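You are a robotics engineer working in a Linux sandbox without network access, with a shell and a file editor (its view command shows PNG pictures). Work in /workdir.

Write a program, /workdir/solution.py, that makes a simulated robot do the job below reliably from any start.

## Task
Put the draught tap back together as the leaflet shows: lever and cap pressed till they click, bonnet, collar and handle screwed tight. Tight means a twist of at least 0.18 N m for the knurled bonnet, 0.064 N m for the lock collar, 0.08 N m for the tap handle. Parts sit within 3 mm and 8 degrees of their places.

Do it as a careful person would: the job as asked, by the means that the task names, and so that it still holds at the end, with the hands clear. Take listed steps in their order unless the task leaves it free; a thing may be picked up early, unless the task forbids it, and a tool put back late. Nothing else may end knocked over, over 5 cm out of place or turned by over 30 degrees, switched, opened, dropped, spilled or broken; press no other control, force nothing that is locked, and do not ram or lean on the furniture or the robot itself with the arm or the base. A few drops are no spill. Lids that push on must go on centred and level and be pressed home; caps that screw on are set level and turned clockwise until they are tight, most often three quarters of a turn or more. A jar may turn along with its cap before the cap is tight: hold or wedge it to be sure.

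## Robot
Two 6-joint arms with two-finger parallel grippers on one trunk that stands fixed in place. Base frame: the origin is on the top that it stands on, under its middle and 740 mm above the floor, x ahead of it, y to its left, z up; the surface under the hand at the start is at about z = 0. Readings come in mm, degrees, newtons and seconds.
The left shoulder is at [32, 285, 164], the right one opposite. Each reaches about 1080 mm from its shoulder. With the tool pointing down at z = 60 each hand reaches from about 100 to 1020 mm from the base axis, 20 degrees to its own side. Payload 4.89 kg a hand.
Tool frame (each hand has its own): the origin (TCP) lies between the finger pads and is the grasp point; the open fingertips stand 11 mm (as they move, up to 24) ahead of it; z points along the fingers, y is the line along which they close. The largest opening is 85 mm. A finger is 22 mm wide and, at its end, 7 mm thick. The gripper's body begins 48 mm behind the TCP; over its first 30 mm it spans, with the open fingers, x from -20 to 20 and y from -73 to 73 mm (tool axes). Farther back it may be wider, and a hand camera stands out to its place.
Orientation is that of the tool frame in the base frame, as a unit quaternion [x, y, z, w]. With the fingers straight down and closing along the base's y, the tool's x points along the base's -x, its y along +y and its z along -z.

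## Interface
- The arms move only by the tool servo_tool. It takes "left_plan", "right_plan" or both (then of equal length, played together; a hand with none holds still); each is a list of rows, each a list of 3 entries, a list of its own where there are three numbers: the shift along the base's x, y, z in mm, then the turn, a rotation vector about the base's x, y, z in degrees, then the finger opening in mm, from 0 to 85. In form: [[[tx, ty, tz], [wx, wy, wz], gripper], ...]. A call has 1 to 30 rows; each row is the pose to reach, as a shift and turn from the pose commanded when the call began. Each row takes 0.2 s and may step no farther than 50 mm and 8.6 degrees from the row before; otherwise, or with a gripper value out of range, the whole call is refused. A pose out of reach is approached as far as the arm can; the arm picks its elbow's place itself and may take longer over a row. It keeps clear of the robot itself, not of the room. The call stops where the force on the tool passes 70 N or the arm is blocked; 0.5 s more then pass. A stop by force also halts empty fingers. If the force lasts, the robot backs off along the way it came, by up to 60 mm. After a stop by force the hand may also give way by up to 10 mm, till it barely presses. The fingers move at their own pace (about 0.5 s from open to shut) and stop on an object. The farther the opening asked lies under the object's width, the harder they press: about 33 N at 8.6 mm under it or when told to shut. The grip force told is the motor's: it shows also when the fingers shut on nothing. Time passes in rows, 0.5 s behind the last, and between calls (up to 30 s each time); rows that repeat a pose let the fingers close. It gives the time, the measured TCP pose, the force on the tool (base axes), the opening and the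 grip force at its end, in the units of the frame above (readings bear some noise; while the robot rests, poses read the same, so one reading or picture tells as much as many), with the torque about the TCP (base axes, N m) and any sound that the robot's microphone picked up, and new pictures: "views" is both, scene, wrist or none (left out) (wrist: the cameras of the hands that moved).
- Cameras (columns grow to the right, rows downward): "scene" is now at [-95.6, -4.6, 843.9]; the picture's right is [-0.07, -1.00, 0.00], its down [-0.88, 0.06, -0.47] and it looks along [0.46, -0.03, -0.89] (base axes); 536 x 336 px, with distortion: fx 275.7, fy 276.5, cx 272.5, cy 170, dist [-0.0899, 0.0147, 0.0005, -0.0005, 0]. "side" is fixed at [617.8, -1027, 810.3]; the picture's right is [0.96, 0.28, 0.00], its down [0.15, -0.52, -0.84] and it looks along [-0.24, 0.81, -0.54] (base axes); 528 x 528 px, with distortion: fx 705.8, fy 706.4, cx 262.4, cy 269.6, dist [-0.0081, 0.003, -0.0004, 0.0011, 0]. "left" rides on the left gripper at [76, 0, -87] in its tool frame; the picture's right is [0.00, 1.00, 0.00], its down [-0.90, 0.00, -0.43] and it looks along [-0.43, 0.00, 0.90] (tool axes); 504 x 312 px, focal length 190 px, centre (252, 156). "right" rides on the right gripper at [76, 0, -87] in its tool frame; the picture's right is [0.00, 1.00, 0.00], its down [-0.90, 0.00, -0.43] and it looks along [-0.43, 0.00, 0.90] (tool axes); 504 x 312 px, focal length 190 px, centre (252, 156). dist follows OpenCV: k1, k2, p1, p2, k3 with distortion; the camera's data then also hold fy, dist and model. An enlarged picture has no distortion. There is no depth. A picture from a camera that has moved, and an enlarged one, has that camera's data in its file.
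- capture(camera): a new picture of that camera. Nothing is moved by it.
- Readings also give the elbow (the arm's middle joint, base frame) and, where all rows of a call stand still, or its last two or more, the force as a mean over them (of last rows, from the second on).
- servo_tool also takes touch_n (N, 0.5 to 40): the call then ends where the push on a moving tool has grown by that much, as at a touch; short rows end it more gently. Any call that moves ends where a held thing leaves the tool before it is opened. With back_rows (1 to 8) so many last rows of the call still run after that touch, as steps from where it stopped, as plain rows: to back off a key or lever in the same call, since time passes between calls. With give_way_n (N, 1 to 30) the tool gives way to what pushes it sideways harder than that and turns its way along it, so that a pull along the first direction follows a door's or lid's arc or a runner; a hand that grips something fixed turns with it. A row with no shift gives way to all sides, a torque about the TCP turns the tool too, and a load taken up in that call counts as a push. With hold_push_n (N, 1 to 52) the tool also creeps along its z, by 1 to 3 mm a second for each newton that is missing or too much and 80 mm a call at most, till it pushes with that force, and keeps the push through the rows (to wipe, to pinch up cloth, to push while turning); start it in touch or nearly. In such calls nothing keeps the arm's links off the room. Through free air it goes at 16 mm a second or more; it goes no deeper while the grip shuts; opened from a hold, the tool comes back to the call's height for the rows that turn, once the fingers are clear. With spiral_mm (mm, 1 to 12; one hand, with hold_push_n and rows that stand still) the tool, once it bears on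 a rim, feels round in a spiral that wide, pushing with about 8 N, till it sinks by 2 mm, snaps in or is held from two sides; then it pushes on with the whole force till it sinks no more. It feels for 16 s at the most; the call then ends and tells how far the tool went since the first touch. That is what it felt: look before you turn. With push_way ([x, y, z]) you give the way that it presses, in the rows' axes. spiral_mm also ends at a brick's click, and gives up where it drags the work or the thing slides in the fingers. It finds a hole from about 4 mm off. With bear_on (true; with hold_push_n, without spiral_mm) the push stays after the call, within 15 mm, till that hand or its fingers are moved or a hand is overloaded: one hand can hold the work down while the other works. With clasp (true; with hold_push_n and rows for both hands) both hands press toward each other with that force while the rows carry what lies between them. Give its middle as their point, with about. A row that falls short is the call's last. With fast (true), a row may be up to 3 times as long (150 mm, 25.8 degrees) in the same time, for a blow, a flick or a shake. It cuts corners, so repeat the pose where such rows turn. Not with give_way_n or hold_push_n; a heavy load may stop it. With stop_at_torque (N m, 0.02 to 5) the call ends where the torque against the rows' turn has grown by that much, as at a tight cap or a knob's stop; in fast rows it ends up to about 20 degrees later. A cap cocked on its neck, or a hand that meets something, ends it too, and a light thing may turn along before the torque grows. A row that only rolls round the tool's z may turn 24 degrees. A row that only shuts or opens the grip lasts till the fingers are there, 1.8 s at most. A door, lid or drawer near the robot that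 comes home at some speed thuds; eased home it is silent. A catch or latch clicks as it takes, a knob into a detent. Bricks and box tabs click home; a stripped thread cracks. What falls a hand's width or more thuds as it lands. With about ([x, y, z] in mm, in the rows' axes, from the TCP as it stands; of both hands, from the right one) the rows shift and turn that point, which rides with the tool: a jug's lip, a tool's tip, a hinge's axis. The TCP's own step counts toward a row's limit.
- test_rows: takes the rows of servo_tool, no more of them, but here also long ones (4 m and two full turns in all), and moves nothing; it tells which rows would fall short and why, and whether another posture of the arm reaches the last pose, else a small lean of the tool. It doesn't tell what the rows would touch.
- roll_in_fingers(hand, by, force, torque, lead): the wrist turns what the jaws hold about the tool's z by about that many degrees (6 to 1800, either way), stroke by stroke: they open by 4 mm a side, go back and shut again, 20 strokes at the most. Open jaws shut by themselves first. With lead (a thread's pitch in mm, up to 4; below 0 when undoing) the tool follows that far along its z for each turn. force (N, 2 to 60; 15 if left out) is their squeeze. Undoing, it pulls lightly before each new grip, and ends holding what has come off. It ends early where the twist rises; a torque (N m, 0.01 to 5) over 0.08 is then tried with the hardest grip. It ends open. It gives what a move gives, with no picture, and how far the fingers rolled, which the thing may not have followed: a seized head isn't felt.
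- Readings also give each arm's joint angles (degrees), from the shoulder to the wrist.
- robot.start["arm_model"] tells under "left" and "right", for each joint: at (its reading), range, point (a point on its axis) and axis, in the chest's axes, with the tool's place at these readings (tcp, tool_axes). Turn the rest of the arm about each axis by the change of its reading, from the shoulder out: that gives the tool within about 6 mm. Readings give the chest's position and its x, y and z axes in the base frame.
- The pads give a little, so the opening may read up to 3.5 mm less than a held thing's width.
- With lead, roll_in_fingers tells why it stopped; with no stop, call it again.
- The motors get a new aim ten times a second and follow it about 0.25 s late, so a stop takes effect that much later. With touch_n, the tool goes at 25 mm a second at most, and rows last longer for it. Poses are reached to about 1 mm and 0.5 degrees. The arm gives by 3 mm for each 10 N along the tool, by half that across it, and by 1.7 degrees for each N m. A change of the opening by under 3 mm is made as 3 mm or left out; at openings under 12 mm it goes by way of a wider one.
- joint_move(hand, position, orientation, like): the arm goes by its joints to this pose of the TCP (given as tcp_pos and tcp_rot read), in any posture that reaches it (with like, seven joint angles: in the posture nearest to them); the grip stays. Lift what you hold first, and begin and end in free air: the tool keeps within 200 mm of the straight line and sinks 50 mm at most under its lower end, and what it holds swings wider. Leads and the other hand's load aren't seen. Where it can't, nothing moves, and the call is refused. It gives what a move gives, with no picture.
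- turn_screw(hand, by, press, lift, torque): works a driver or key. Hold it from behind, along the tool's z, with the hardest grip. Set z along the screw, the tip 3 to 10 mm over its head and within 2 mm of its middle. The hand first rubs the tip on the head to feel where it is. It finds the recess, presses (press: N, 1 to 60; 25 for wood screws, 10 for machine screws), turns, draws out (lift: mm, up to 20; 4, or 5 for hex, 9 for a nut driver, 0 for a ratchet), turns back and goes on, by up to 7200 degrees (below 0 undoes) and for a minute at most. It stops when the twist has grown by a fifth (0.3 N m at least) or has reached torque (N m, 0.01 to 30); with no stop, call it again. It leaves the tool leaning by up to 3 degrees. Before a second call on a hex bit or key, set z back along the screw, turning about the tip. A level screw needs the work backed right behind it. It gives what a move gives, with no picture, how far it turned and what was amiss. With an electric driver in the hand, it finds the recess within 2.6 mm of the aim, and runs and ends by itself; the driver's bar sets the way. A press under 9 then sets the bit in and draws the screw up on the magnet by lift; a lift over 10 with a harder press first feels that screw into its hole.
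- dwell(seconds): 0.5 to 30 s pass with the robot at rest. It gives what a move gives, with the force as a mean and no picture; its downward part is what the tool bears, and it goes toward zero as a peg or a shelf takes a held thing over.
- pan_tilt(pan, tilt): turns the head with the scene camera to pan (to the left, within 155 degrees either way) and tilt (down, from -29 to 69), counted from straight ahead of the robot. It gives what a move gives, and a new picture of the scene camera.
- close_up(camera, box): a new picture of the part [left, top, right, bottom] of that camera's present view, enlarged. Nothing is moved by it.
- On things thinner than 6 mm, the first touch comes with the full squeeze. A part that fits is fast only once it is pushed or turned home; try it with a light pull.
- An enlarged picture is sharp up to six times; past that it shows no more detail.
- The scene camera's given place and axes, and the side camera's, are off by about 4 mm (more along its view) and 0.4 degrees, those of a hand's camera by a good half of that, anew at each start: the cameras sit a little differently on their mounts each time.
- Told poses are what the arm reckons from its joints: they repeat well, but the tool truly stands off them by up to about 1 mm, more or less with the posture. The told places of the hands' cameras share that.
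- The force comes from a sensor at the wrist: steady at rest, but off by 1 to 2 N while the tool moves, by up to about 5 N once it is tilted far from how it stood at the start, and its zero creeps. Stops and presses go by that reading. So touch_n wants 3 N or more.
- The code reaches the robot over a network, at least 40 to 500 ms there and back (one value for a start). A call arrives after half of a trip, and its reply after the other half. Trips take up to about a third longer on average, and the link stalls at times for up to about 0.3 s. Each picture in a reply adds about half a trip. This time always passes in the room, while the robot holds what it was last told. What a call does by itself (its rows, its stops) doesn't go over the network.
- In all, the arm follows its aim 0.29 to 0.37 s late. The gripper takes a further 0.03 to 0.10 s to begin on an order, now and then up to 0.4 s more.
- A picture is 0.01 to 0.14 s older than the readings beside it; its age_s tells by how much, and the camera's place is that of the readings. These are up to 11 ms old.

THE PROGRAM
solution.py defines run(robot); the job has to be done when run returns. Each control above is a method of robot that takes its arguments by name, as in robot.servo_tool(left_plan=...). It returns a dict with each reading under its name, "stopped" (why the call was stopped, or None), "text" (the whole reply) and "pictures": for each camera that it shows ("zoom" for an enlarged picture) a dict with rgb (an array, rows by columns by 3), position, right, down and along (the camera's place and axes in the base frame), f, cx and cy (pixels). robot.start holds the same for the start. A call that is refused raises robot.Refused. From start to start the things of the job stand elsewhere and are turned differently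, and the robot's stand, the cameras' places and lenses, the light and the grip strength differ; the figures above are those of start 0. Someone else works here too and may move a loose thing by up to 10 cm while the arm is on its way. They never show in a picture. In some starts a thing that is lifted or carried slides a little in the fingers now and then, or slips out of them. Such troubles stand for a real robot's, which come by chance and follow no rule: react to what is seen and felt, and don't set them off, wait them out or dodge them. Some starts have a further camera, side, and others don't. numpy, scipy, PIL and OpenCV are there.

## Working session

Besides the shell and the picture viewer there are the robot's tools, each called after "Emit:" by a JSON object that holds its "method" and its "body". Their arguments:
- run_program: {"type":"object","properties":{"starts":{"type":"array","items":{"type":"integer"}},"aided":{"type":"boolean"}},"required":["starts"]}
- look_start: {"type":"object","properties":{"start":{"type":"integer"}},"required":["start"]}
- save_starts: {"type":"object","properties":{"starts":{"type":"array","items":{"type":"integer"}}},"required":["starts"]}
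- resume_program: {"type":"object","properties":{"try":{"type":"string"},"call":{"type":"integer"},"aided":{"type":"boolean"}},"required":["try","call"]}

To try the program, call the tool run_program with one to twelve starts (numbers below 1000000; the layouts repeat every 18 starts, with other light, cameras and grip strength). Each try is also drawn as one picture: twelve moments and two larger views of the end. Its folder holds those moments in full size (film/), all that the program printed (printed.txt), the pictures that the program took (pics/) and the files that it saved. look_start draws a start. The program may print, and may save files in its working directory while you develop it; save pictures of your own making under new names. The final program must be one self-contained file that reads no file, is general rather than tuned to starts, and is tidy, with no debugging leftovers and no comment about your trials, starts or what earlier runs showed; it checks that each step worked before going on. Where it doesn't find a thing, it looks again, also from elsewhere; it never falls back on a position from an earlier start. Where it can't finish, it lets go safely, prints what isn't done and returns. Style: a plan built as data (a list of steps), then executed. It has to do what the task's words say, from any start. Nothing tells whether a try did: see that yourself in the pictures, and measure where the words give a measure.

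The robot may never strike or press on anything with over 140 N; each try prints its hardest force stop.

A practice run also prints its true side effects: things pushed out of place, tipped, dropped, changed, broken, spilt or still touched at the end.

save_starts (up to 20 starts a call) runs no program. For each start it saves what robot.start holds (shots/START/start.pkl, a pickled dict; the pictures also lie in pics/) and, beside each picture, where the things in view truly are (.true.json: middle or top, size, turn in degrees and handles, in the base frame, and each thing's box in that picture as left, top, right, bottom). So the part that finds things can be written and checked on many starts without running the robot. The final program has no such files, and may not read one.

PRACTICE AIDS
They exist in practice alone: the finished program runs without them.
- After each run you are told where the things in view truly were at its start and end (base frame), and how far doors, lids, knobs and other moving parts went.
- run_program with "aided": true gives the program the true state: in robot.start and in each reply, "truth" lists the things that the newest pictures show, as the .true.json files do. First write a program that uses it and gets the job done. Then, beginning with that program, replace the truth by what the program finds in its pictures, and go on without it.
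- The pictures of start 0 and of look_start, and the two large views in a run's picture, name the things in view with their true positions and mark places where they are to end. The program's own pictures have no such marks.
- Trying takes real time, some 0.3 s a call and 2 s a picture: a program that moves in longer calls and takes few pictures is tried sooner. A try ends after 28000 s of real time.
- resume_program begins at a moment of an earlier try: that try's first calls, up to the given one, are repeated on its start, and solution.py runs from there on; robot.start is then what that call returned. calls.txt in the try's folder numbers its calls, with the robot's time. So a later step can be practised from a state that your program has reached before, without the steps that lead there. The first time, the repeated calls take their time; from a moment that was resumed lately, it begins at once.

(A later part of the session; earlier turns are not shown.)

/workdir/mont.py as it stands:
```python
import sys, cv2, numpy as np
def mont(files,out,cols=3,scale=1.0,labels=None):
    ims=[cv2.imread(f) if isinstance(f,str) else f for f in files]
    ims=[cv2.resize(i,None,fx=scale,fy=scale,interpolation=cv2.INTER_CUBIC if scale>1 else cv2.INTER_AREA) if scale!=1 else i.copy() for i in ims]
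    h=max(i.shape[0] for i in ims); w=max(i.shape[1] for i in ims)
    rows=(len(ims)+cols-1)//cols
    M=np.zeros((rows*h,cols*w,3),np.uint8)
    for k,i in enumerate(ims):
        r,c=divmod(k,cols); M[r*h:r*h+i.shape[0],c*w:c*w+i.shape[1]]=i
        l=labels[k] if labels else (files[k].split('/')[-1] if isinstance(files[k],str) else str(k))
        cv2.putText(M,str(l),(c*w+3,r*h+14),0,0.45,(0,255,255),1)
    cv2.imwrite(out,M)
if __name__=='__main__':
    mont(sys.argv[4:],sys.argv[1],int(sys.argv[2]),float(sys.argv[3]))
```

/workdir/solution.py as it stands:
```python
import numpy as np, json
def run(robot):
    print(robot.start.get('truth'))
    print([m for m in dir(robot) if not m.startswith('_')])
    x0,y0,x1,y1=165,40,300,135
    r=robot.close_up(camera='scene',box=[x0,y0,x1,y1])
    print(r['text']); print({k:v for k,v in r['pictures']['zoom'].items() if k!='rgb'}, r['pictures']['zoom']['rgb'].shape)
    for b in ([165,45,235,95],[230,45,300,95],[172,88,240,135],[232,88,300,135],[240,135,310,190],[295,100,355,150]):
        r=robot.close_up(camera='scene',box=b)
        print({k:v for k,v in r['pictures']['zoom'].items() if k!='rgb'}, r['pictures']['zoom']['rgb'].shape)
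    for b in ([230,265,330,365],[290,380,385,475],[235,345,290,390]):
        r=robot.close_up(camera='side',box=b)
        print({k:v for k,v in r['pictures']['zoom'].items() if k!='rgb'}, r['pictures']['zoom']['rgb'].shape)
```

Emit:
{"method": "run_program", "body": {"starts": [0], "aided": true}}

```text
start 0: the program ran to its end; ended at 4 s after 10 calls; force stops 0; side effects: none; picture: runs/002_start0/film.png
truly, at the start (base frame, mm): ball seat middle [161.0, 24.0, 5.0], turned -77.0 degrees; bearing cup middle [277.0, -256.0, 5.0], turned -169.0 degrees; ball lever middle [352.0, -132.0, 6.0], turned -60.0 degrees; knurled bonnet middle [400.0, 40.0, 9.0], turned -94.0 degrees; lock collar middle [475.0, 87.0, 5.0], turned -102.0 degrees; tap handle middle [525.0, -263.0, 58.0], turned -52.0 degrees; handle cap middle [157.0, -164.0, 10.0], turned -43.0 degrees; tap leaflet middle [618.0, 79.0, 133.0], turned -95.0 degrees; drying board middle [503.0, -235.0, 14.0], turned -52.0 degrees
truly, at the end (base frame, mm): ball seat middle [161.0, 24.0, 5.0], turned -77.0 degrees; bearing cup middle [277.0, -256.0, 5.0], turned -169.0 degrees; ball lever middle [352.0, -132.0, 6.0], turned -60.0 degrees; knurled bonnet middle [400.0, 40.0, 9.0], turned -94.0 degrees; lock collar middle [475.0, 87.0, 5.0], turned -102.0 degrees; tap handle middle [525.0, -263.0, 58.0], turned -52.0 degrees; handle cap middle [157.0, -164.0, 10.0], turned -43.0 degrees; tap leaflet middle [618.0, 79.0, 133.0], turned -95.0 degrees; drying board middle [503.0, -235.0, 14.0], turned -52.0 degrees
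has an f, cx and cy of its own
{'position': array([-95.6,  -4.6, 843.9]), 'right': array([-0.0718, -0.9974,  0.    ]), 'down': array([-0.8828,  0.0636, -0.4655]), 'along': array([ 0.4643, -0.0334, -0.8851]), 'f': 922.4, 'cx': 406.9, 'cy': 448.8, 'age_s': 0.035} (332, 536, 3)
{'position': array([-95.6,  -4.6, 843.9]), 'right': array([-0.0718, -0.9974,  0.    ]), 'down': array([-0.8828,  0.0636, -0.4655]), 'along': array([ 0.4643, -0.0334, -0.8851]), 'f': 1711.5, 'cx': 730.0, 'cy': 799.8, 'age_s': 0.039} (332, 536, 3)
{'position': array([-95.6,  -4.6, 843.9]), 'right': array([-0.0718, -0.9974,  0.    ]), 'down': array([-0.8828,  0.0636, -0.4655]), 'along': array([ 0.4643, -0.0334, -0.8851]), 'f': 1759.9, 'cx': 316.6, 'cy': 812.4, 'age_s': 0.023} (332, 536, 3)
{'position': array([-95.6,  -4.6, 843.9]), 'right': array([-0.0718, -0.9974,  0.    ]), 'down': array([-0.8828,  0.0636, -0.4655]), 'along': array([ 0.4643, -0.0334, -0.8851]), 'f': 1886.6, 'cx': 730.1, 'cy': 571.2, 'age_s': 0.017} (332, 536, 3)
{'position': array([-95.6,  -4.6, 843.9]), 'right': array([-0.0718, -0.9974,  0.    ]), 'down': array([-0.8828,  0.0636, -0.4655]), 'along': array([ 0.4643, -0.0334, -0.8851]), 'f': 1923.1, 'cx': 313.7, 'cy': 575.8, 'age_s': 0.017} (332, 536, 3)
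{'position': array([-95.6,  -4.6, 843.9]), 'right': array([-0.0718, -0.9974,  0.    ]), 'down': array([-0.8828,  0.0636, -0.4655]), 'along': array([ 0.4643, -0.0334, -0.8851]), 'f': 1663.0, 'cx': 252.7, 'cy': 210.9, 'age_s': 0.035} (332, 536, 3)
{'position': array([-95.6,  -4.6, 843.9]), 'right': array([-0.0718, -0.9974,  0.    ]), 'down': array([-0.8828,  0.0636, -0.4655]), 'along': array([ 0.4643, -0.0334, -0.8851]), 'f': 1798.1, 'cx': -78.6, 'cy': 461.6, 'age_s': 0.019} (332, 536, 3)
{'position': array([  617.8, -1027. ,   810.3]), 'right': array([0.9587, 0.2844, 0.    ]), 'down': array([ 0.1531, -0.5161, -0.8427]), 'along': array([-0.2397,  0.8079, -0.5383]), 'f': 3726.7, 'cx': 171.0, 'cy': 24.2, 'age_s': 0.029} (528, 528, 3)
{'position': array([  617.8, -1027. ,   810.3]), 'right': array([0.9587, 0.2844, 0.    ]), 'down': array([ 0.1531, -0.5161, -0.8427]), 'along': array([-0.2397,  0.8079, -0.5383]), 'f': 3920.1, 'cx': -153.1, 'cy': -613.1, 'age_s': 0.033} (528, 528, 3)
{'position': array([  617.8, -1027. ,   810.3]), 'right': array([0.9587, 0.2844, 0.    ]), 'down': array([ 0.1531, -0.5161, -0.8427]), 'along': array([-0.2397,  0.8079, -0.5383]), 'f': 6763.6, 'cx': 263.1, 'cy': -673.9, 'age_s': 0.05} (528, 528, 3)
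```

```bash
cd /workdir; ls runs/002_start0 runs/002_start0/pics; head -c 1500 runs/002_start0/printed.txt | tail -c 100; sed -n 2,4p runs/002_start0/printed.txt; python3 -c "
from mont import *
import glob
f=sorted(glob.glob('runs/002_start0/pics/*zoom.png'))
print(f)
mont(f[1:5],'v/a.png',2,1.6)
mont(f[5:],'v/b.png',3,1)
"
```

```text
runs/002_start0:
calls.txt
film
film.png
pics
printed.txt
solution.py

runs/002_start0/pics:
000_left.json
000_left.png
000_right.json
000_right.png
000_scene.json
000_scene.png
000_side.json
000_side.png
001_zoom.json
001_zoom.png
002_zoom.json
002_zoom.png
003_zoom.json
003_zoom.png
004_zoom.json
004_zoom.png
005_zoom.json
005_zoom.png
006_zoom.json
006_zoom.png
007_zoom.json
007_zoom.png
008_zoom.json
008_zoom.png
009_zoom.json
009_zoom.png
010_zoom.json
010_zoom.png
ray([-0.8828,  0.0636, -0.4655]), 'along': array([ 0.4643, -0.0334, -0.8851]), 'f': 922.4, 'cx': 406['Refused', 'start']
3.35 times; it has an f, cx and cy of its own
{'position': array([-95.6,  -4.6, 843.9]), 'right': array([-0.0718, -0.9974,  0.    ]), 'down': array([-0.8828,  0.0636, -0.4655]), 'along': array([ 0.4643, -0.0334, -0.8851]), 'f': 922.4, 'cx': 406.9, 'cy': 448.8, 'age_s': 0.035} (332, 536, 3)
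['runs/002_start0/pics/001_zoom.png', 'runs/002_start0/pics/002_zoom.png', 'runs/002_start0/pics/003_zoom.png', 'runs/002_start0/pics/004_zoom.png', 'runs/002_start0/pics/005_zoom.png', 'runs/002_start0/pics/006_zoom.png', 'runs/002_start0/pics/007_zoom.png', 'runs/002_start0/pics/008_zoom.png', 'runs/002_start0/pics/009_zoom.png', 'runs/002_start0/pics/010_zoom.png']
```

View /workdir/v/a.png

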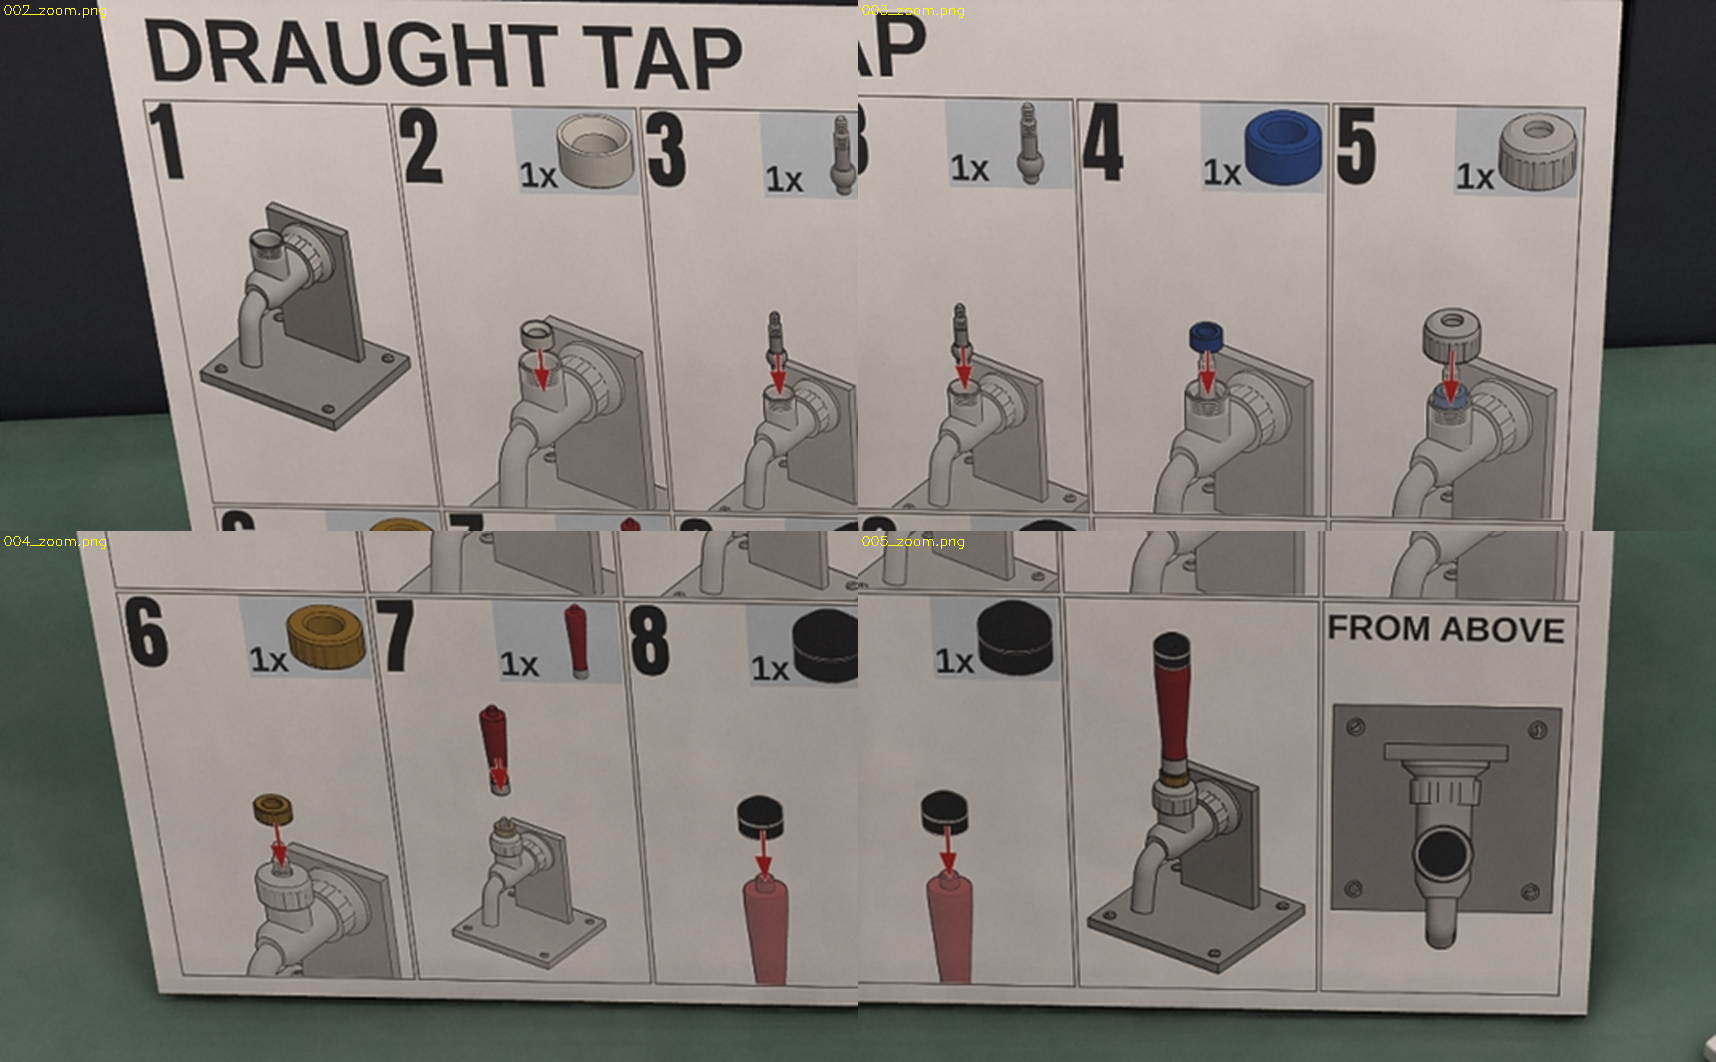

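View /workdir/v/b.png

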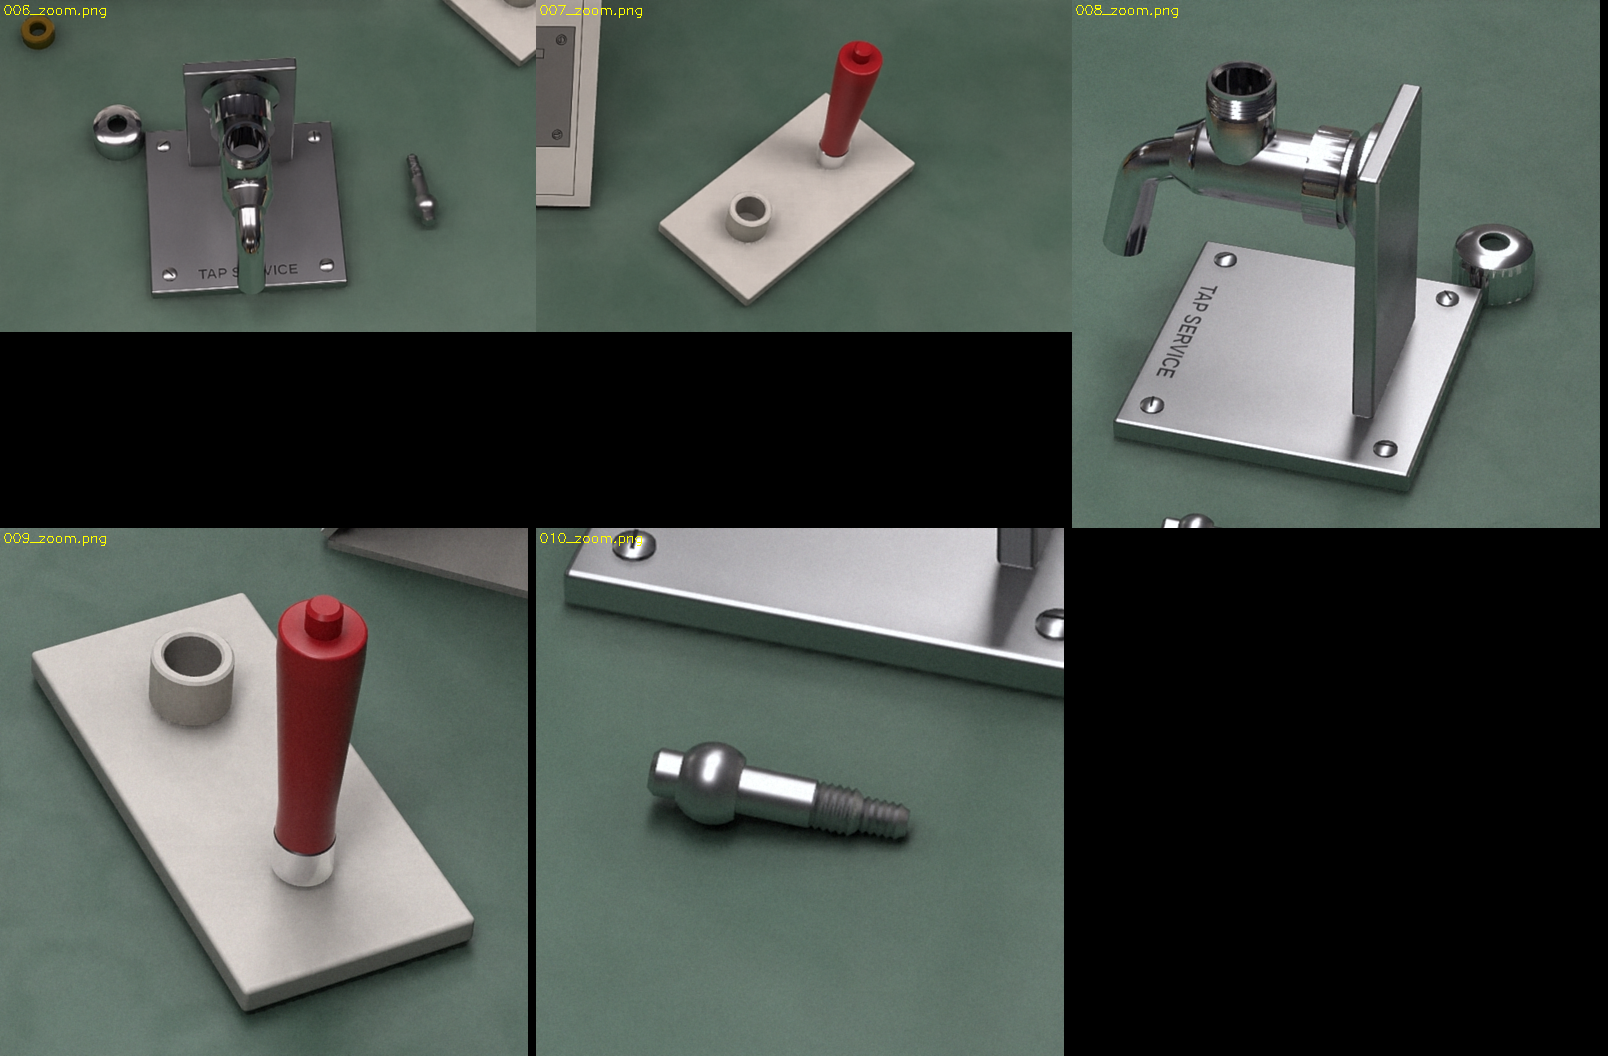

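```bash
cd /workdir; cat > geo.py <<'E'
import numpy as np, json, cv2
def load(path):
    d=json.load(open(path.replace('.png','.json')))
    d={k:(np.array(v) if isinstance(v,list) else v) for k,v in d.items()}
    d['rgb']=cv2.imread(path)[:,:,::-1].copy()
    return d
def axes(p): return np.array([p['right'],p['down'],p['along']]).T
def ray(p,u,v):
    if p.get('dist') is not None:
        K=np.array([[p['f'],0,p['cx']],[0,p.get('fy',p['f']),p['cy']],[0,0,1]])
        x,y=cv2.undistortPoints(np.array([[[u,v]]],float),K,np.array(p['dist'],float))[0,0]
    else: x,y=(u-p['cx'])/p['f'],(v-p['cy'])/p['f']
    d=axes(p)@np.array([x,y,1.]); return d/np.linalg.norm(d)
def onz(p,u,v,z):
    d=ray(p,u,v); return p['position']+d*(z-p['position'][2])/d[2]
def tri(obs):
    A=np.zeros((3,3));b=np.zeros(3)
    for p,u,v in obs:
        d=ray(p,u,v);M=np.eye(3)-np.outer(d,d);A+=M;b+=M@p['position']
    X=np.linalg.solve(A,b)
    return X,[np.linalg.norm(np.cross(X-p['position'],ray(p,u,v))) for p,u,v in obs]
def proj(p,X):
    X=np.atleast_2d(X); c=(X-p['position'])@axes(p); x=c[:,0]/c[:,2]; y=c[:,1]/c[:,2]
    if p.get('dist') is not None:
        k1,k2,p1,p2,k3=p['dist']; r2=x*x+y*y; s=1+k1*r2+k2*r2*r2+k3*r2**3
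        x,y=x*s+2*p1*x*y+p2*(r2+2*x*x),y*s+p1*(r2+2*y*y)+2*p2*x*y
    return np.stack([p['cx']+p['f']*x,p['cy']+p.get('fy',p['f'])*y],1)
E
python3 - <<'E'
from geo import *
np.set_printoptions(precision=1,suppress=True)
a=load('runs/002_start0/pics/006_zoom.png');b=load('runs/002_start0/pics/008_zoom.png')
print('neck',tri([(a,246,138),(b,1241-1072,80)]))
for n,(u,v,u2,v2) in dict(FL=(169,274,1225,259),FR=(327,265,1152,404),BL=(163,146,1447,298),BR=(314,136,1385,448),tl=(185,67,1402,85),tr=(295,61,1362,178),cFL=(152,292,1206,243),cFR=(346,282,1115,422),cBR=(331,123,1408,476)).items():
    print(n,tri([(a,u,v),(b,u2-1072,v2)]))
a=load('runs/002_start0/pics/007_zoom.png');b=load('runs/002_start0/pics/009_zoom.png')
print('sock',tri([(a,750-536,207),(b,192,656-528)]))
print('handle top',tri([(a,862-536,49),(b,324,608-528)]))
E
```

```text
neck (array([322.2, -31.6, 125.2]), [np.float64(0.49590247224661727), np.float64(0.4959024722466255)])
FL (array([302.7,  12.9,  15.9]), [np.float64(0.1924222775337851), np.float64(0.19242227753389)])
FR (array([302.5, -74.3,  15.5]), [np.float64(0.2388281786047173), np.float64(0.23882817860463015)])
BL (array([384.7,  12.6,  15.8]), [np.float64(0.21179796361644973), np.float64(0.2117979636164007)])
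BR (array([385. , -74.6,  15.7]), [np.float64(0.018874995914166835), np.float64(0.018874995914234055)])
tl (array([371.6,  -3.9, 115.5]), [np.float64(1.451432055844215), np.float64(1.4514320558442841)])
tr (array([372.2, -60.7, 115. ]), [np.float64(0.7699496650237347), np.float64(0.7699496650237316)])
cFL (array([292.8,  22.6,  14.4]), [np.float64(0.5037712586921033), np.float64(0.5037712586919968)])
cFR (array([292.5, -84.1,  13. ]), [np.float64(0.1193339560864017), np.float64(0.11933395608636249)])
cBR (array([395. , -85. ,  13.6]), [np.float64(0.8200345760185118), np.float64(0.8200345760184901)])
sock (array([ 476.8, -207.3,   32.5]), [np.float64(0.21476042092454628), np.float64(0.21476042092468636)])
handle top (array([ 519.4, -261.5,  109.3]), [np.float64(0.7437977366664559), np.float64(0.7437977366663164)])
```

```bash
cd /workdir; cat > lib0.py <<'E'
import numpy as np, cv2, time
from scipy.spatial.transform import Rotation as Rot
np.set_printoptions(precision=2,suppress=True,linewidth=200)
DOWN=np.diag([-1.,1.,-1.])
def rz(a): return Rot.from_euler('z',a,degrees=True).as_matrix()
def ry(a): return Rot.from_euler('y',a,degrees=True).as_matrix()
def rx(a): return Rot.from_euler('x',a,degrees=True).as_matrix()
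def down(yaw=0,pitch=0): return rz(yaw)@DOWN@ry(pitch)
CAM=np.array([76.,0,-87])
class Bot:
    def __init__(s,robot):
        s.r=robot; s.last=dict(robot.start); s.grip={h:float(min(85,robot.start[h+'_width'])) for h in('left','right')}; s.n=0
    def call(s,name,**k):
        r=getattr(s.r,name)(**k); s.n+=1
        s.last.update({a:b for a,b in r.items()})
        return r
    def pos(s,h): return np.array(s.last[h+'_tcp_pos'],float)
    def rot(s,h): return Rot.from_quat(s.last[h+'_tcp_rot']).as_matrix()
    def f(s,h): return np.array(s.last[h+'_ft_force'],float)
    def rows(s,h,rows,**k): return s.call('servo_tool',**{h+'_plan':rows},**k)
    def move(s,h,p=None,R=None,g=None,step=45,hold=0,**k):
        if g is not None: s.grip[h]=g
        while True:
            d=np.zeros(3) if p is None else np.array(p,float)-s.pos(h)
            w=np.zeros(3) if R is None else Rot.from_matrix(R@s.rot(h).T).as_rotvec(degrees=True)
            n=max(1,int(np.ceil(max(np.linalg.norm(d)/step,np.linalg.norm(w)/8))))
            m=min(n,30-hold)
            rows=[[(d*i/n).tolist(),(w*i/n).tolist(),s.grip[h]] for i in range(1,m+1)]
            r=s.rows(h,rows+[rows[-1]]*hold,**k)
            if m==n or r['stopped']: return r
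    def shift(s,h,d,n=1,w=(0,0,0),g=None,hold=0,**k):
        if g is not None: s.grip[h]=g
        d=np.array(d,float);w=np.array(w,float)
        rows=[[(d*i/n).tolist(),(w*i/n).tolist(),s.grip[h]] for i in range(1,n+1)]
        return s.rows(h,rows+[rows[-1]]*hold,**k)
    def zoom(s,h,X,half):
        R=s.rot(h); c=s.pos(h)+R@CAM
        A=R@np.array([[0,1,0],[-.9026,0,-.4305],[-.4305,0,.9026]]).T
        q=(np.array(X)-c)@A; u=252+190*q[0]/q[2]; v=156+190*q[1]/q[2]
        hv=max(26,190*half/q[2]); hu=hv*504/312
        u=np.clip(u,hu,504-hu); v=np.clip(v,hv,312-hv)
        return s.call('close_up',camera=h,box=[int(round(x)) for x in(u-hu,v-hv,u+hu,v+hv)])['pictures']['zoom']
    def show(s,h,tag=''):
        l=s.last
        print(f"[{s.n}] {tag} t={l['clock']} p={s.pos(h)} F={s.f(h)} T={l[h+'_ft_torque']} w={l[h+'_width']} gf={l[h+'_finger_force']} stop={l['stopped']}")
E
cat > main.py <<'E'
def run(robot):
    b=Bot(robot); h='right'
    N=np.array([322,-31,120.])
    r=b.move(h,[322,-100,398],down(0)); print(r['text'])
    for yaw,dz,dx in ((0,110,0),(0,40,0),(90,40,0),(-90,40,0),(45,40,0),(0,40,70)):
        t=N+[dx,0,dz]
        b.move(h,t,down(yaw)); b.show(h,f'want {t}'); print(b.last['right_joint angles'], Rot.from_matrix(b.rot(h)@down(yaw).T).as_rotvec(degrees=True))
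        b.zoom(h,N,22)
    b.call('capture',camera='right')
    b.move(h,[322,-31,220],down(0))
    T={t['name']:np.array(t['centre']) for t in robot.start['truth']}
    for n in ('ball lever','bearing cup','handle cap','ball seat','lock collar'):
        yaw=0 if T[n][0]>200 else 90
        b.move(h,[*T[n][:2],220],down(yaw)); 
        if n=='lock collar': b.move(h,[T[n][0]-30,T[n][1],120])
        else: b.move(h,[*T[n][:2],60])
        b.show(h,n); b.zoom(h,T[n],20 if n=='ball lever' else 10)
        b.move(h,[*b.pos(h)[:2],220])
E
cat lib0.py main.py > solution.py
```

```text
(no output)
```

Emit:
{"method": "run_program", "body": {"starts": [0], "aided": true}}

```text
start 0: the program ran to its end; ended at 55 s after 35 calls; force stops 0; side effects: none; picture: runs/003_start0/film.png
truly, at the start (base frame, mm): ball seat middle [161.0, 24.0, 5.0], turned -77.0 degrees; bearing cup middle [277.0, -256.0, 5.0], turned -169.0 degrees; ball lever middle [352.0, -132.0, 6.0], turned -60.0 degrees; knurled bonnet middle [400.0, 40.0, 9.0], turned -94.0 degrees; lock collar middle [475.0, 87.0, 5.0], turned -102.0 degrees; tap handle middle [525.0, -263.0, 58.0], turned -52.0 degrees; handle cap middle [157.0, -164.0, 10.0], turned -43.0 degrees; tap leaflet middle [618.0, 79.0, 133.0], turned -95.0 degrees; drying board middle [503.0, -235.0, 14.0], turned -52.0 degrees
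truly, at the end (base frame, mm): ball seat middle [161.0, 24.0, 5.0], turned -77.0 degrees; bearing cup middle [277.0, -256.0, 5.0], turned -169.0 degrees; ball lever middle [352.0, -132.0, 6.0], turned -60.0 degrees; knurled bonnet middle [400.0, 40.0, 9.0], turned -94.0 degrees; lock collar middle [475.0, 87.0, 5.0], turned -102.0 degrees; tap handle middle [525.0, -263.0, 58.0], turned -52.0 degrees; handle cap middle [157.0, -164.0, 10.0], turned -43.0 degrees; tap leaflet middle [618.0, 79.0, 133.0], turned -95.0 degrees; drying board middle [503.0, -235.0, 14.0], turned -52.0 degrees
clock: 2.1
left_tcp_pos: [529.7, 185.4, 402.0]
left_tcp_rot: [0.0, 1.0, 0.0, 0.001]
left_ft_force: [-0.1, 0.0, 0.0]
left_ft_torque: [-0.01, -0.01, 0.0]
left_width: 85.1
left_finger_force: 0.0
left_joint angles: [11.8, 2.6, 0.0, 79.2, 81.9, 90.0, 11.7]
left_elbow: [78.1, 408.9, 588.9]
right_tcp_pos: [321.7, -100.3, 397.8]
right_tcp_rot: [0.0, 1.0, -0.001, 0.001]
right_ft_force: [-0.2, 0.0, 0.0]
right_ft_torque: [0.01, -0.02, 0.01]
right_width: 85.1
right_finger_force: 0.1
right_joint angles: [31.8, -13.0, 0.0, 94.0, 80.9, 90.1, 31.9]
right_elbow: [-25.0, -465.0, 577.9]
right joints allow a turn about the tool's z of: [140.0, -200.0]
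chest position: [0.0, 0.1, 163.9]
chest axes: [[1.0, 0.0, 0.0], [0.0, 1.0, 0.0], [0.0, 0.0, 1.0]]
head pan, tilt: [-4.1, 62.3]
[2] want [322. -31. 230.] t=4.0 p=[321.8 -30.9 230.1] F=[-0.2  0.  -0.1] T=[-0.01, -0.03, 0.0] w=85.1 gf=0.1 stop=None
[39.5, -3.3, 0.0, 110.4, 107.0, 90.0, 39.5] [-0.11  0.11  0.  ]
[4] want [322. -31. 160.] t=5.7 p=[322.2 -30.7 160.2] F=[ 0.1 -0.2  0. ] T=[0.02, -0.01, 0.01] w=85.1 gf=0.0 stop=None
[39.4, 0.6, 0.0, 117.8, 118.6, 90.0, 39.5] [ 0.11 -0.11  0.  ]
[6] want [322. -31. 160.] t=9.4 p=[322.3 -30.8 160. ] F=[-0.2 -0.2 -0.3] T=[0.01, -0.04, 0.0] w=85.1 gf=0.0 stop=None
[39.4, 0.7, 0.0, 117.7, 118.3, 89.9, -50.7] [0.   0.16 0.08]
[8] want [322. -31. 160.] t=14.1 p=[321.4 -30.3 160. ] F=[-0.3  0.  -0.1] T=[-0.01, -0.05, -0.01] w=85.1 gf=0.1 stop=None
[39.7, 0.8, 0.0, 117.6, 118.2, 90.2, -175.1] [ -0.25  -0.08 -55.31]
[10] want [322. -31. 160.] t=19.8 p=[322.1 -31.2 159.8] F=[ 0.  -0.4 -0.1] T=[0.05, -0.01, 0.0] w=85.1 gf=0.0 stop=None
[39.4, 0.8, 0.0, 117.7, 118.2, 90.0, -5.8] [-0.19  0.17  0.18]
[12] want [392. -31. 160.] t=22.2 p=[392.  -31.  160.3] F=[0.1 0.2 0.3] T=[-0.05, 0.01, 0.0] w=85.1 gf=0.1 stop=None
[34.5, 6.4, 0.0, 111.6, 118.0, 90.4, 34.6] [-0.34 -0.23 -0.11]
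[17] ball lever t=27.8 p=[ 352.2 -132.4   60.3] F=[-0.5 -0.2  0.1] T=[0.02, -0.09, 0.0] w=85.1 gf=0.1 stop=None
[21] bearing cup t=33.4 p=[ 277.1 -257.    61. ] F=[-0.1 -0.1 -0.1] T=[0.0, -0.02, 0.02] w=85.1 gf=0.0 stop=None
[25] handle cap t=40.6 p=[ 156.5 -164.1   60.8] F=[-0.3  0.2 -0.1] T=[-0.02, -0.04, 0.01] w=85.1 gf=0.0 stop=None
[29] ball seat t=46.3 p=[161.3  24.1  60.3] F=[0.1 0.  0.4] T=[0.0, 0.02, 0.01] w=85.1 gf=0.1 stop=None
[33] lock collar t=53.3 p=[445.8  86.7 119.4] F=[ 0.1 -0.2  0.1] T=[0.02, 0.01, 0.0] w=85.1 gf=0.0 stop=None
```

```bash
cd /workdir; python3 -c "
from mont import *
import glob
f=sorted(glob.glob('runs/003_start0/pics/*.png'))[4:]
print(f)
mont(f,'v/a.png',3,1.1)
"; cat runs/003_start0/calls.txt | head -8
```

```text
['runs/003_start0/pics/003_zoom.png', 'runs/003_start0/pics/006_zoom.png', 'runs/003_start0/pics/008_zoom.png', 'runs/003_start0/pics/011_zoom.png', 'runs/003_start0/pics/014_zoom.png', 'runs/003_start0/pics/016_zoom.png', 'runs/003_start0/pics/017_right.png', 'runs/003_start0/pics/022_zoom.png', 'runs/003_start0/pics/027_zoom.png', 'runs/003_start0/pics/032_zoom.png', 'runs/003_start0/pics/037_zoom.png', 'runs/003_start0/pics/042_zoom.png']
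1 2.1 s servo_tool
2 4.0 s servo_tool
3 4.2 s close_up
4 5.7 s servo_tool
5 5.9 s close_up
6 9.4 s servo_tool
7 9.6 s close_up
8 14.1 s servo_tool
```

View /workdir/v/a.png

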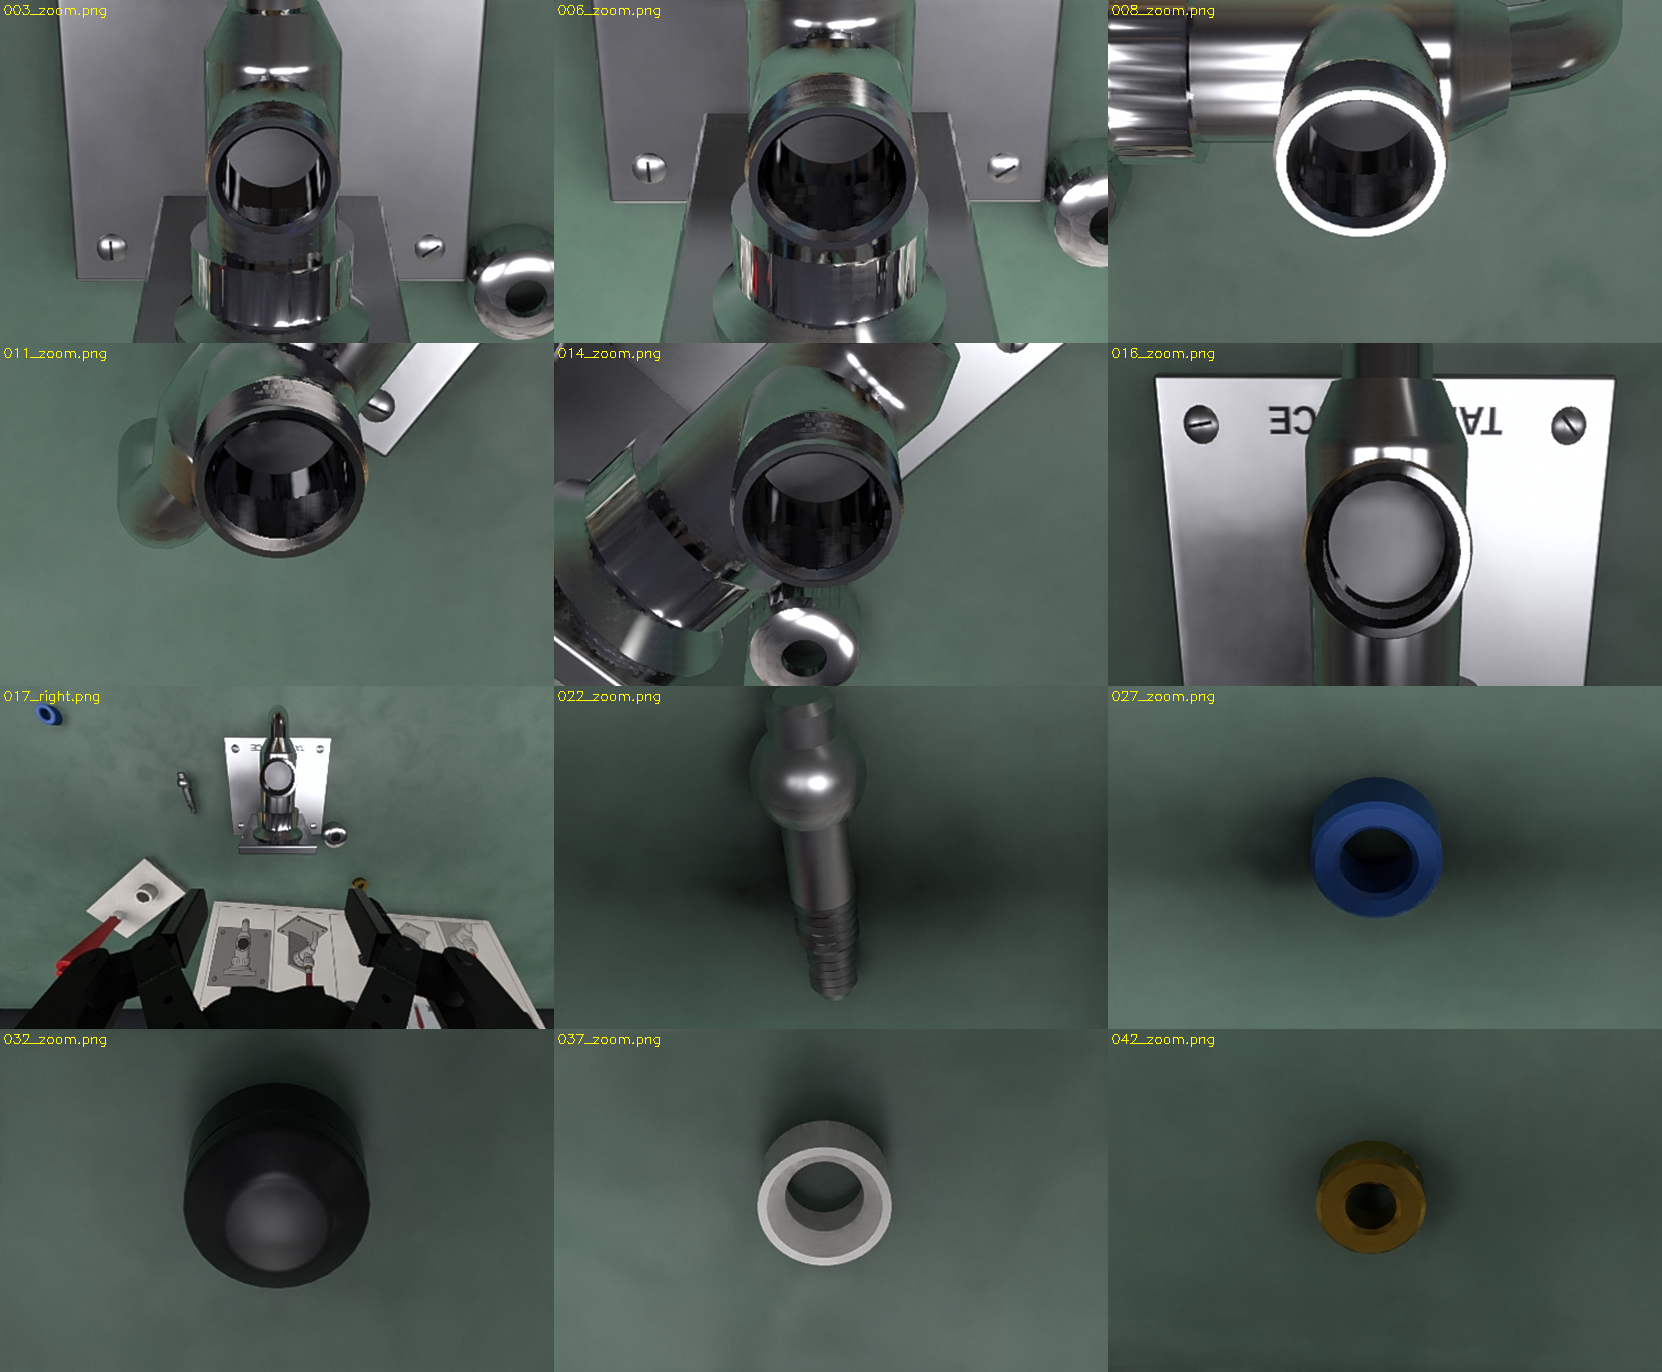

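```bash
cd /workdir; cat >> geo.py <<'E'
def ortho(p,c,half,res=0.1,ex=(1,0,0),ey=(0,1,0),half2=None):
    h2=half2 or half
    a=np.arange(-half,half+1e-6,res); b=np.arange(-h2,h2+1e-6,res); U,V=np.meshgrid(a,b)
    X=np.array(c,float)+U.reshape(-1,1)*np.array(ex,float)-V.reshape(-1,1)*np.array(ey,float)
    q=proj(p,X).astype(np.float32).reshape(len(b),len(a),2)
    return cv2.remap(p['rgb'],q[...,0]-.5,q[...,1]-.5,cv2.INTER_CUBIC)
def grid(im,res,step=1.0,gain=1.0):
    im=np.clip(255*(im/255.)**(1/gain),0,255).astype(np.uint8)[:,:,::-1].copy(); h,w=im.shape[:2]
    for k in range(-100,101):
        x=int(round((w-1)/2+k*step/res)); y=int(round((h-1)/2+k*step/res)); L=10 if k%5==0 else 4
        cv2.line(im,(x,h//2-L),(x,h//2+L),(0,255,255),1); cv2.line(im,(w//2-L,y),(w//2+L,y),(0,255,255),1)
    return im
E
python3 - <<'E'
from geo import *
from mont import mont
np.set_printoptions(precision=2,suppress=True)
d='runs/003_start0/pics/'
P=[load(d+f'{i:03d}_zoom.png') for i in (3,6,8,11,14,16)]
uv=[(273,177),(832-554,176),(1361-1108,162),(279,481-343),(818-554,512-343),(1388-1108,549-343)]
X,e=tri([(p,u/1.1,v/1.1) for p,(u,v) in zip(P,uv)]); print(X,e)
mont([grid(ortho(p,X,16,0.07),0.07,gain=1.6) for p in P],'v/a.png',3)
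E
```

```text
[325.38 -30.78 115.13] [np.float64(1.0724515814091693), np.float64(0.3518332712576265), np.float64(0.3229140037371542), np.float64(1.2377538598590094), np.float64(0.3587611673009283), np.float64(1.2968181579481237)]
```

View /workdir/v/a.png

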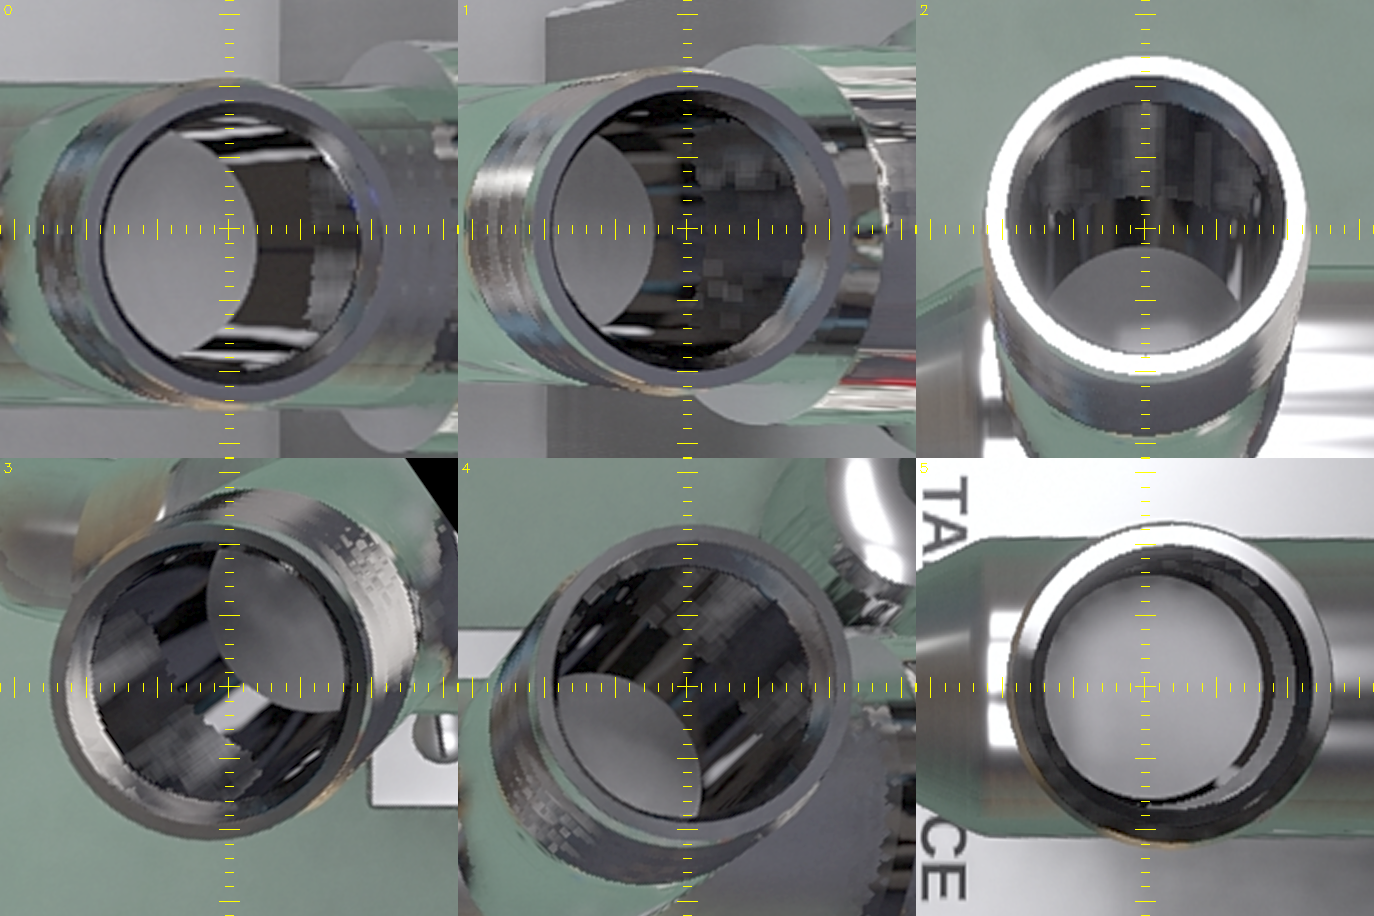

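```bash
cd /workdir; cat > t1.py <<'E'
from geo import *
from mont import mont
from scipy.optimize import least_squares
from scipy.spatial.transform import Rotation as Rot
np.set_printoptions(precision=2,suppress=True,linewidth=200)
d='runs/003_start0/pics/'
P=[load(d+f'{i:03d}_zoom.png') for i in (3,6,8,11,14,16)]
X=np.array([325,-31,121.])
def tensor(im,res,sig=0.12,eps=0.15):
    L=np.log(im.astype(np.float32)+12); L=cv2.GaussianBlur(L,(0,0),sig/res)
    gx=cv2.Sobel(L,-1,1,0)/8/res; gy=-cv2.Sobel(L,-1,0,1)/8/res
    a=(gx*gx-gy*gy).mean(2); b=2*(gx*gy).mean(2); m=(gx*gx+gy*gy).mean(2)
    n=np.sqrt(m+eps**2)*np.sqrt(np.sqrt(m)+eps)+1e-9
    return a/(m+eps**2),b/(m+eps**2),m
import matplotlib
E
python3 -c "import matplotlib" ; cat > t1.py <<'E'
from geo import *
from mont import mont
from scipy.ndimage import map_coordinates
np.set_printoptions(precision=2,suppress=True,linewidth=200)
d='runs/003_start0/pics/'
P=[load(d+f'{i:03d}_zoom.png') for i in (3,6,8,11,14,16)]
X=np.array([325,-31,121.])
res=0.1
def grads(im,res,sig=0.12):
    L=np.log(im.astype(np.float32)+12); L=cv2.GaussianBlur(L,(0,0),sig/res)
    gx=cv2.Sobel(L,-1,1,0)/8/res; gy=-cv2.Sobel(L,-1,0,1)/8/res
    return gx,gy
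out=[]
for p in P:
    im=ortho(p,X,18,res); gx,gy=grads(im,res)
    a=(gx*gx-gy*gy).mean(2); b=2*(gx*gy).mean(2); m=(gx*gx+gy*gy).mean(2)
    w=1/(np.sqrt(m+1e-9)*(np.sqrt(m)+0.5)); a*=w;b*=w
    best=[]
    for r in np.arange(7,12,0.1):
        n=int(r/res)+2; yy,xx=np.mgrid[n:-n-1:-1,-n:n+1]*res; rr=np.hypot(xx,yy); th=np.arctan2(yy,xx)
        k=np.maximum(0,1-abs(rr-r)/res); k/=k.sum()
        s=cv2.filter2D(a,-1,k*np.cos(2*th),borderType=0)+cv2.filter2D(b,-1,k*np.sin(2*th),borderType=0)
        i,j=np.unravel_index(s.argmax(),s.shape); best.append((s.max(),r,j*res-18,18-i*res))
    best=np.array(best); pk=[i for i in range(1,len(best)-1) if best[i,0]>best[i-1,0] and best[i,0]>=best[i+1,0]]
    pk.sort(key=lambda i:-best[i,0]); print(best[pk[:5]].round(2).tolist())
E
python3 t1.py
```

```text
[[0.68, 9.7, -1.1, -0.8], [0.63, 8.7, -1.8, -0.8], [0.46, 7.8, -3.1, -0.8], [0.46, 7.4, -3.5, -1.0], [0.45, 10.2, -0.9, -1.5]]
[[0.66, 9.5, -2.9, 0.1], [0.64, 8.4, -3.7, 0.1], [0.61, 8.6, -3.9, 0.2], [0.58, 10.6, -2.9, 0.1], [0.48, 10.0, -2.8, -0.6]]
[[0.84, 9.3, 0.3, -2.3], [0.79, 10.7, 0.3, -2.3], [0.65, 8.6, 0.3, -3.2], [0.57, 10.2, 0.2, -3.3], [0.56, 10.0, -0.2, -2.9]]
[[0.72, 10.6, 1.6, 2.5], [0.64, 9.5, 1.7, 2.5], [0.57, 8.5, 2.3, 3.0], [0.54, 10.0, 2.0, 1.9], [0.49, 9.1, 2.9, 3.5]]
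[[0.68, 9.4, -1.8, -2.0], [0.62, 8.5, -2.2, -2.5], [0.51, 10.6, -1.7, -1.9], [0.48, 10.3, -2.4, -2.7], [0.47, 10.0, -2.0, -1.3]]
[[0.8, 7.4, 0.4, 0.3], [0.73, 10.6, 1.7, 0.4], [0.71, 7.8, 0.9, 0.3], [0.67, 8.4, 1.6, 0.3], [0.66, 9.4, 1.7, 0.3]]Traceback (most recent call last):
  File "<string>", line 1, in <module>
    import matplotlib
ModuleNotFoundError: No module named 'matplotlib'
```

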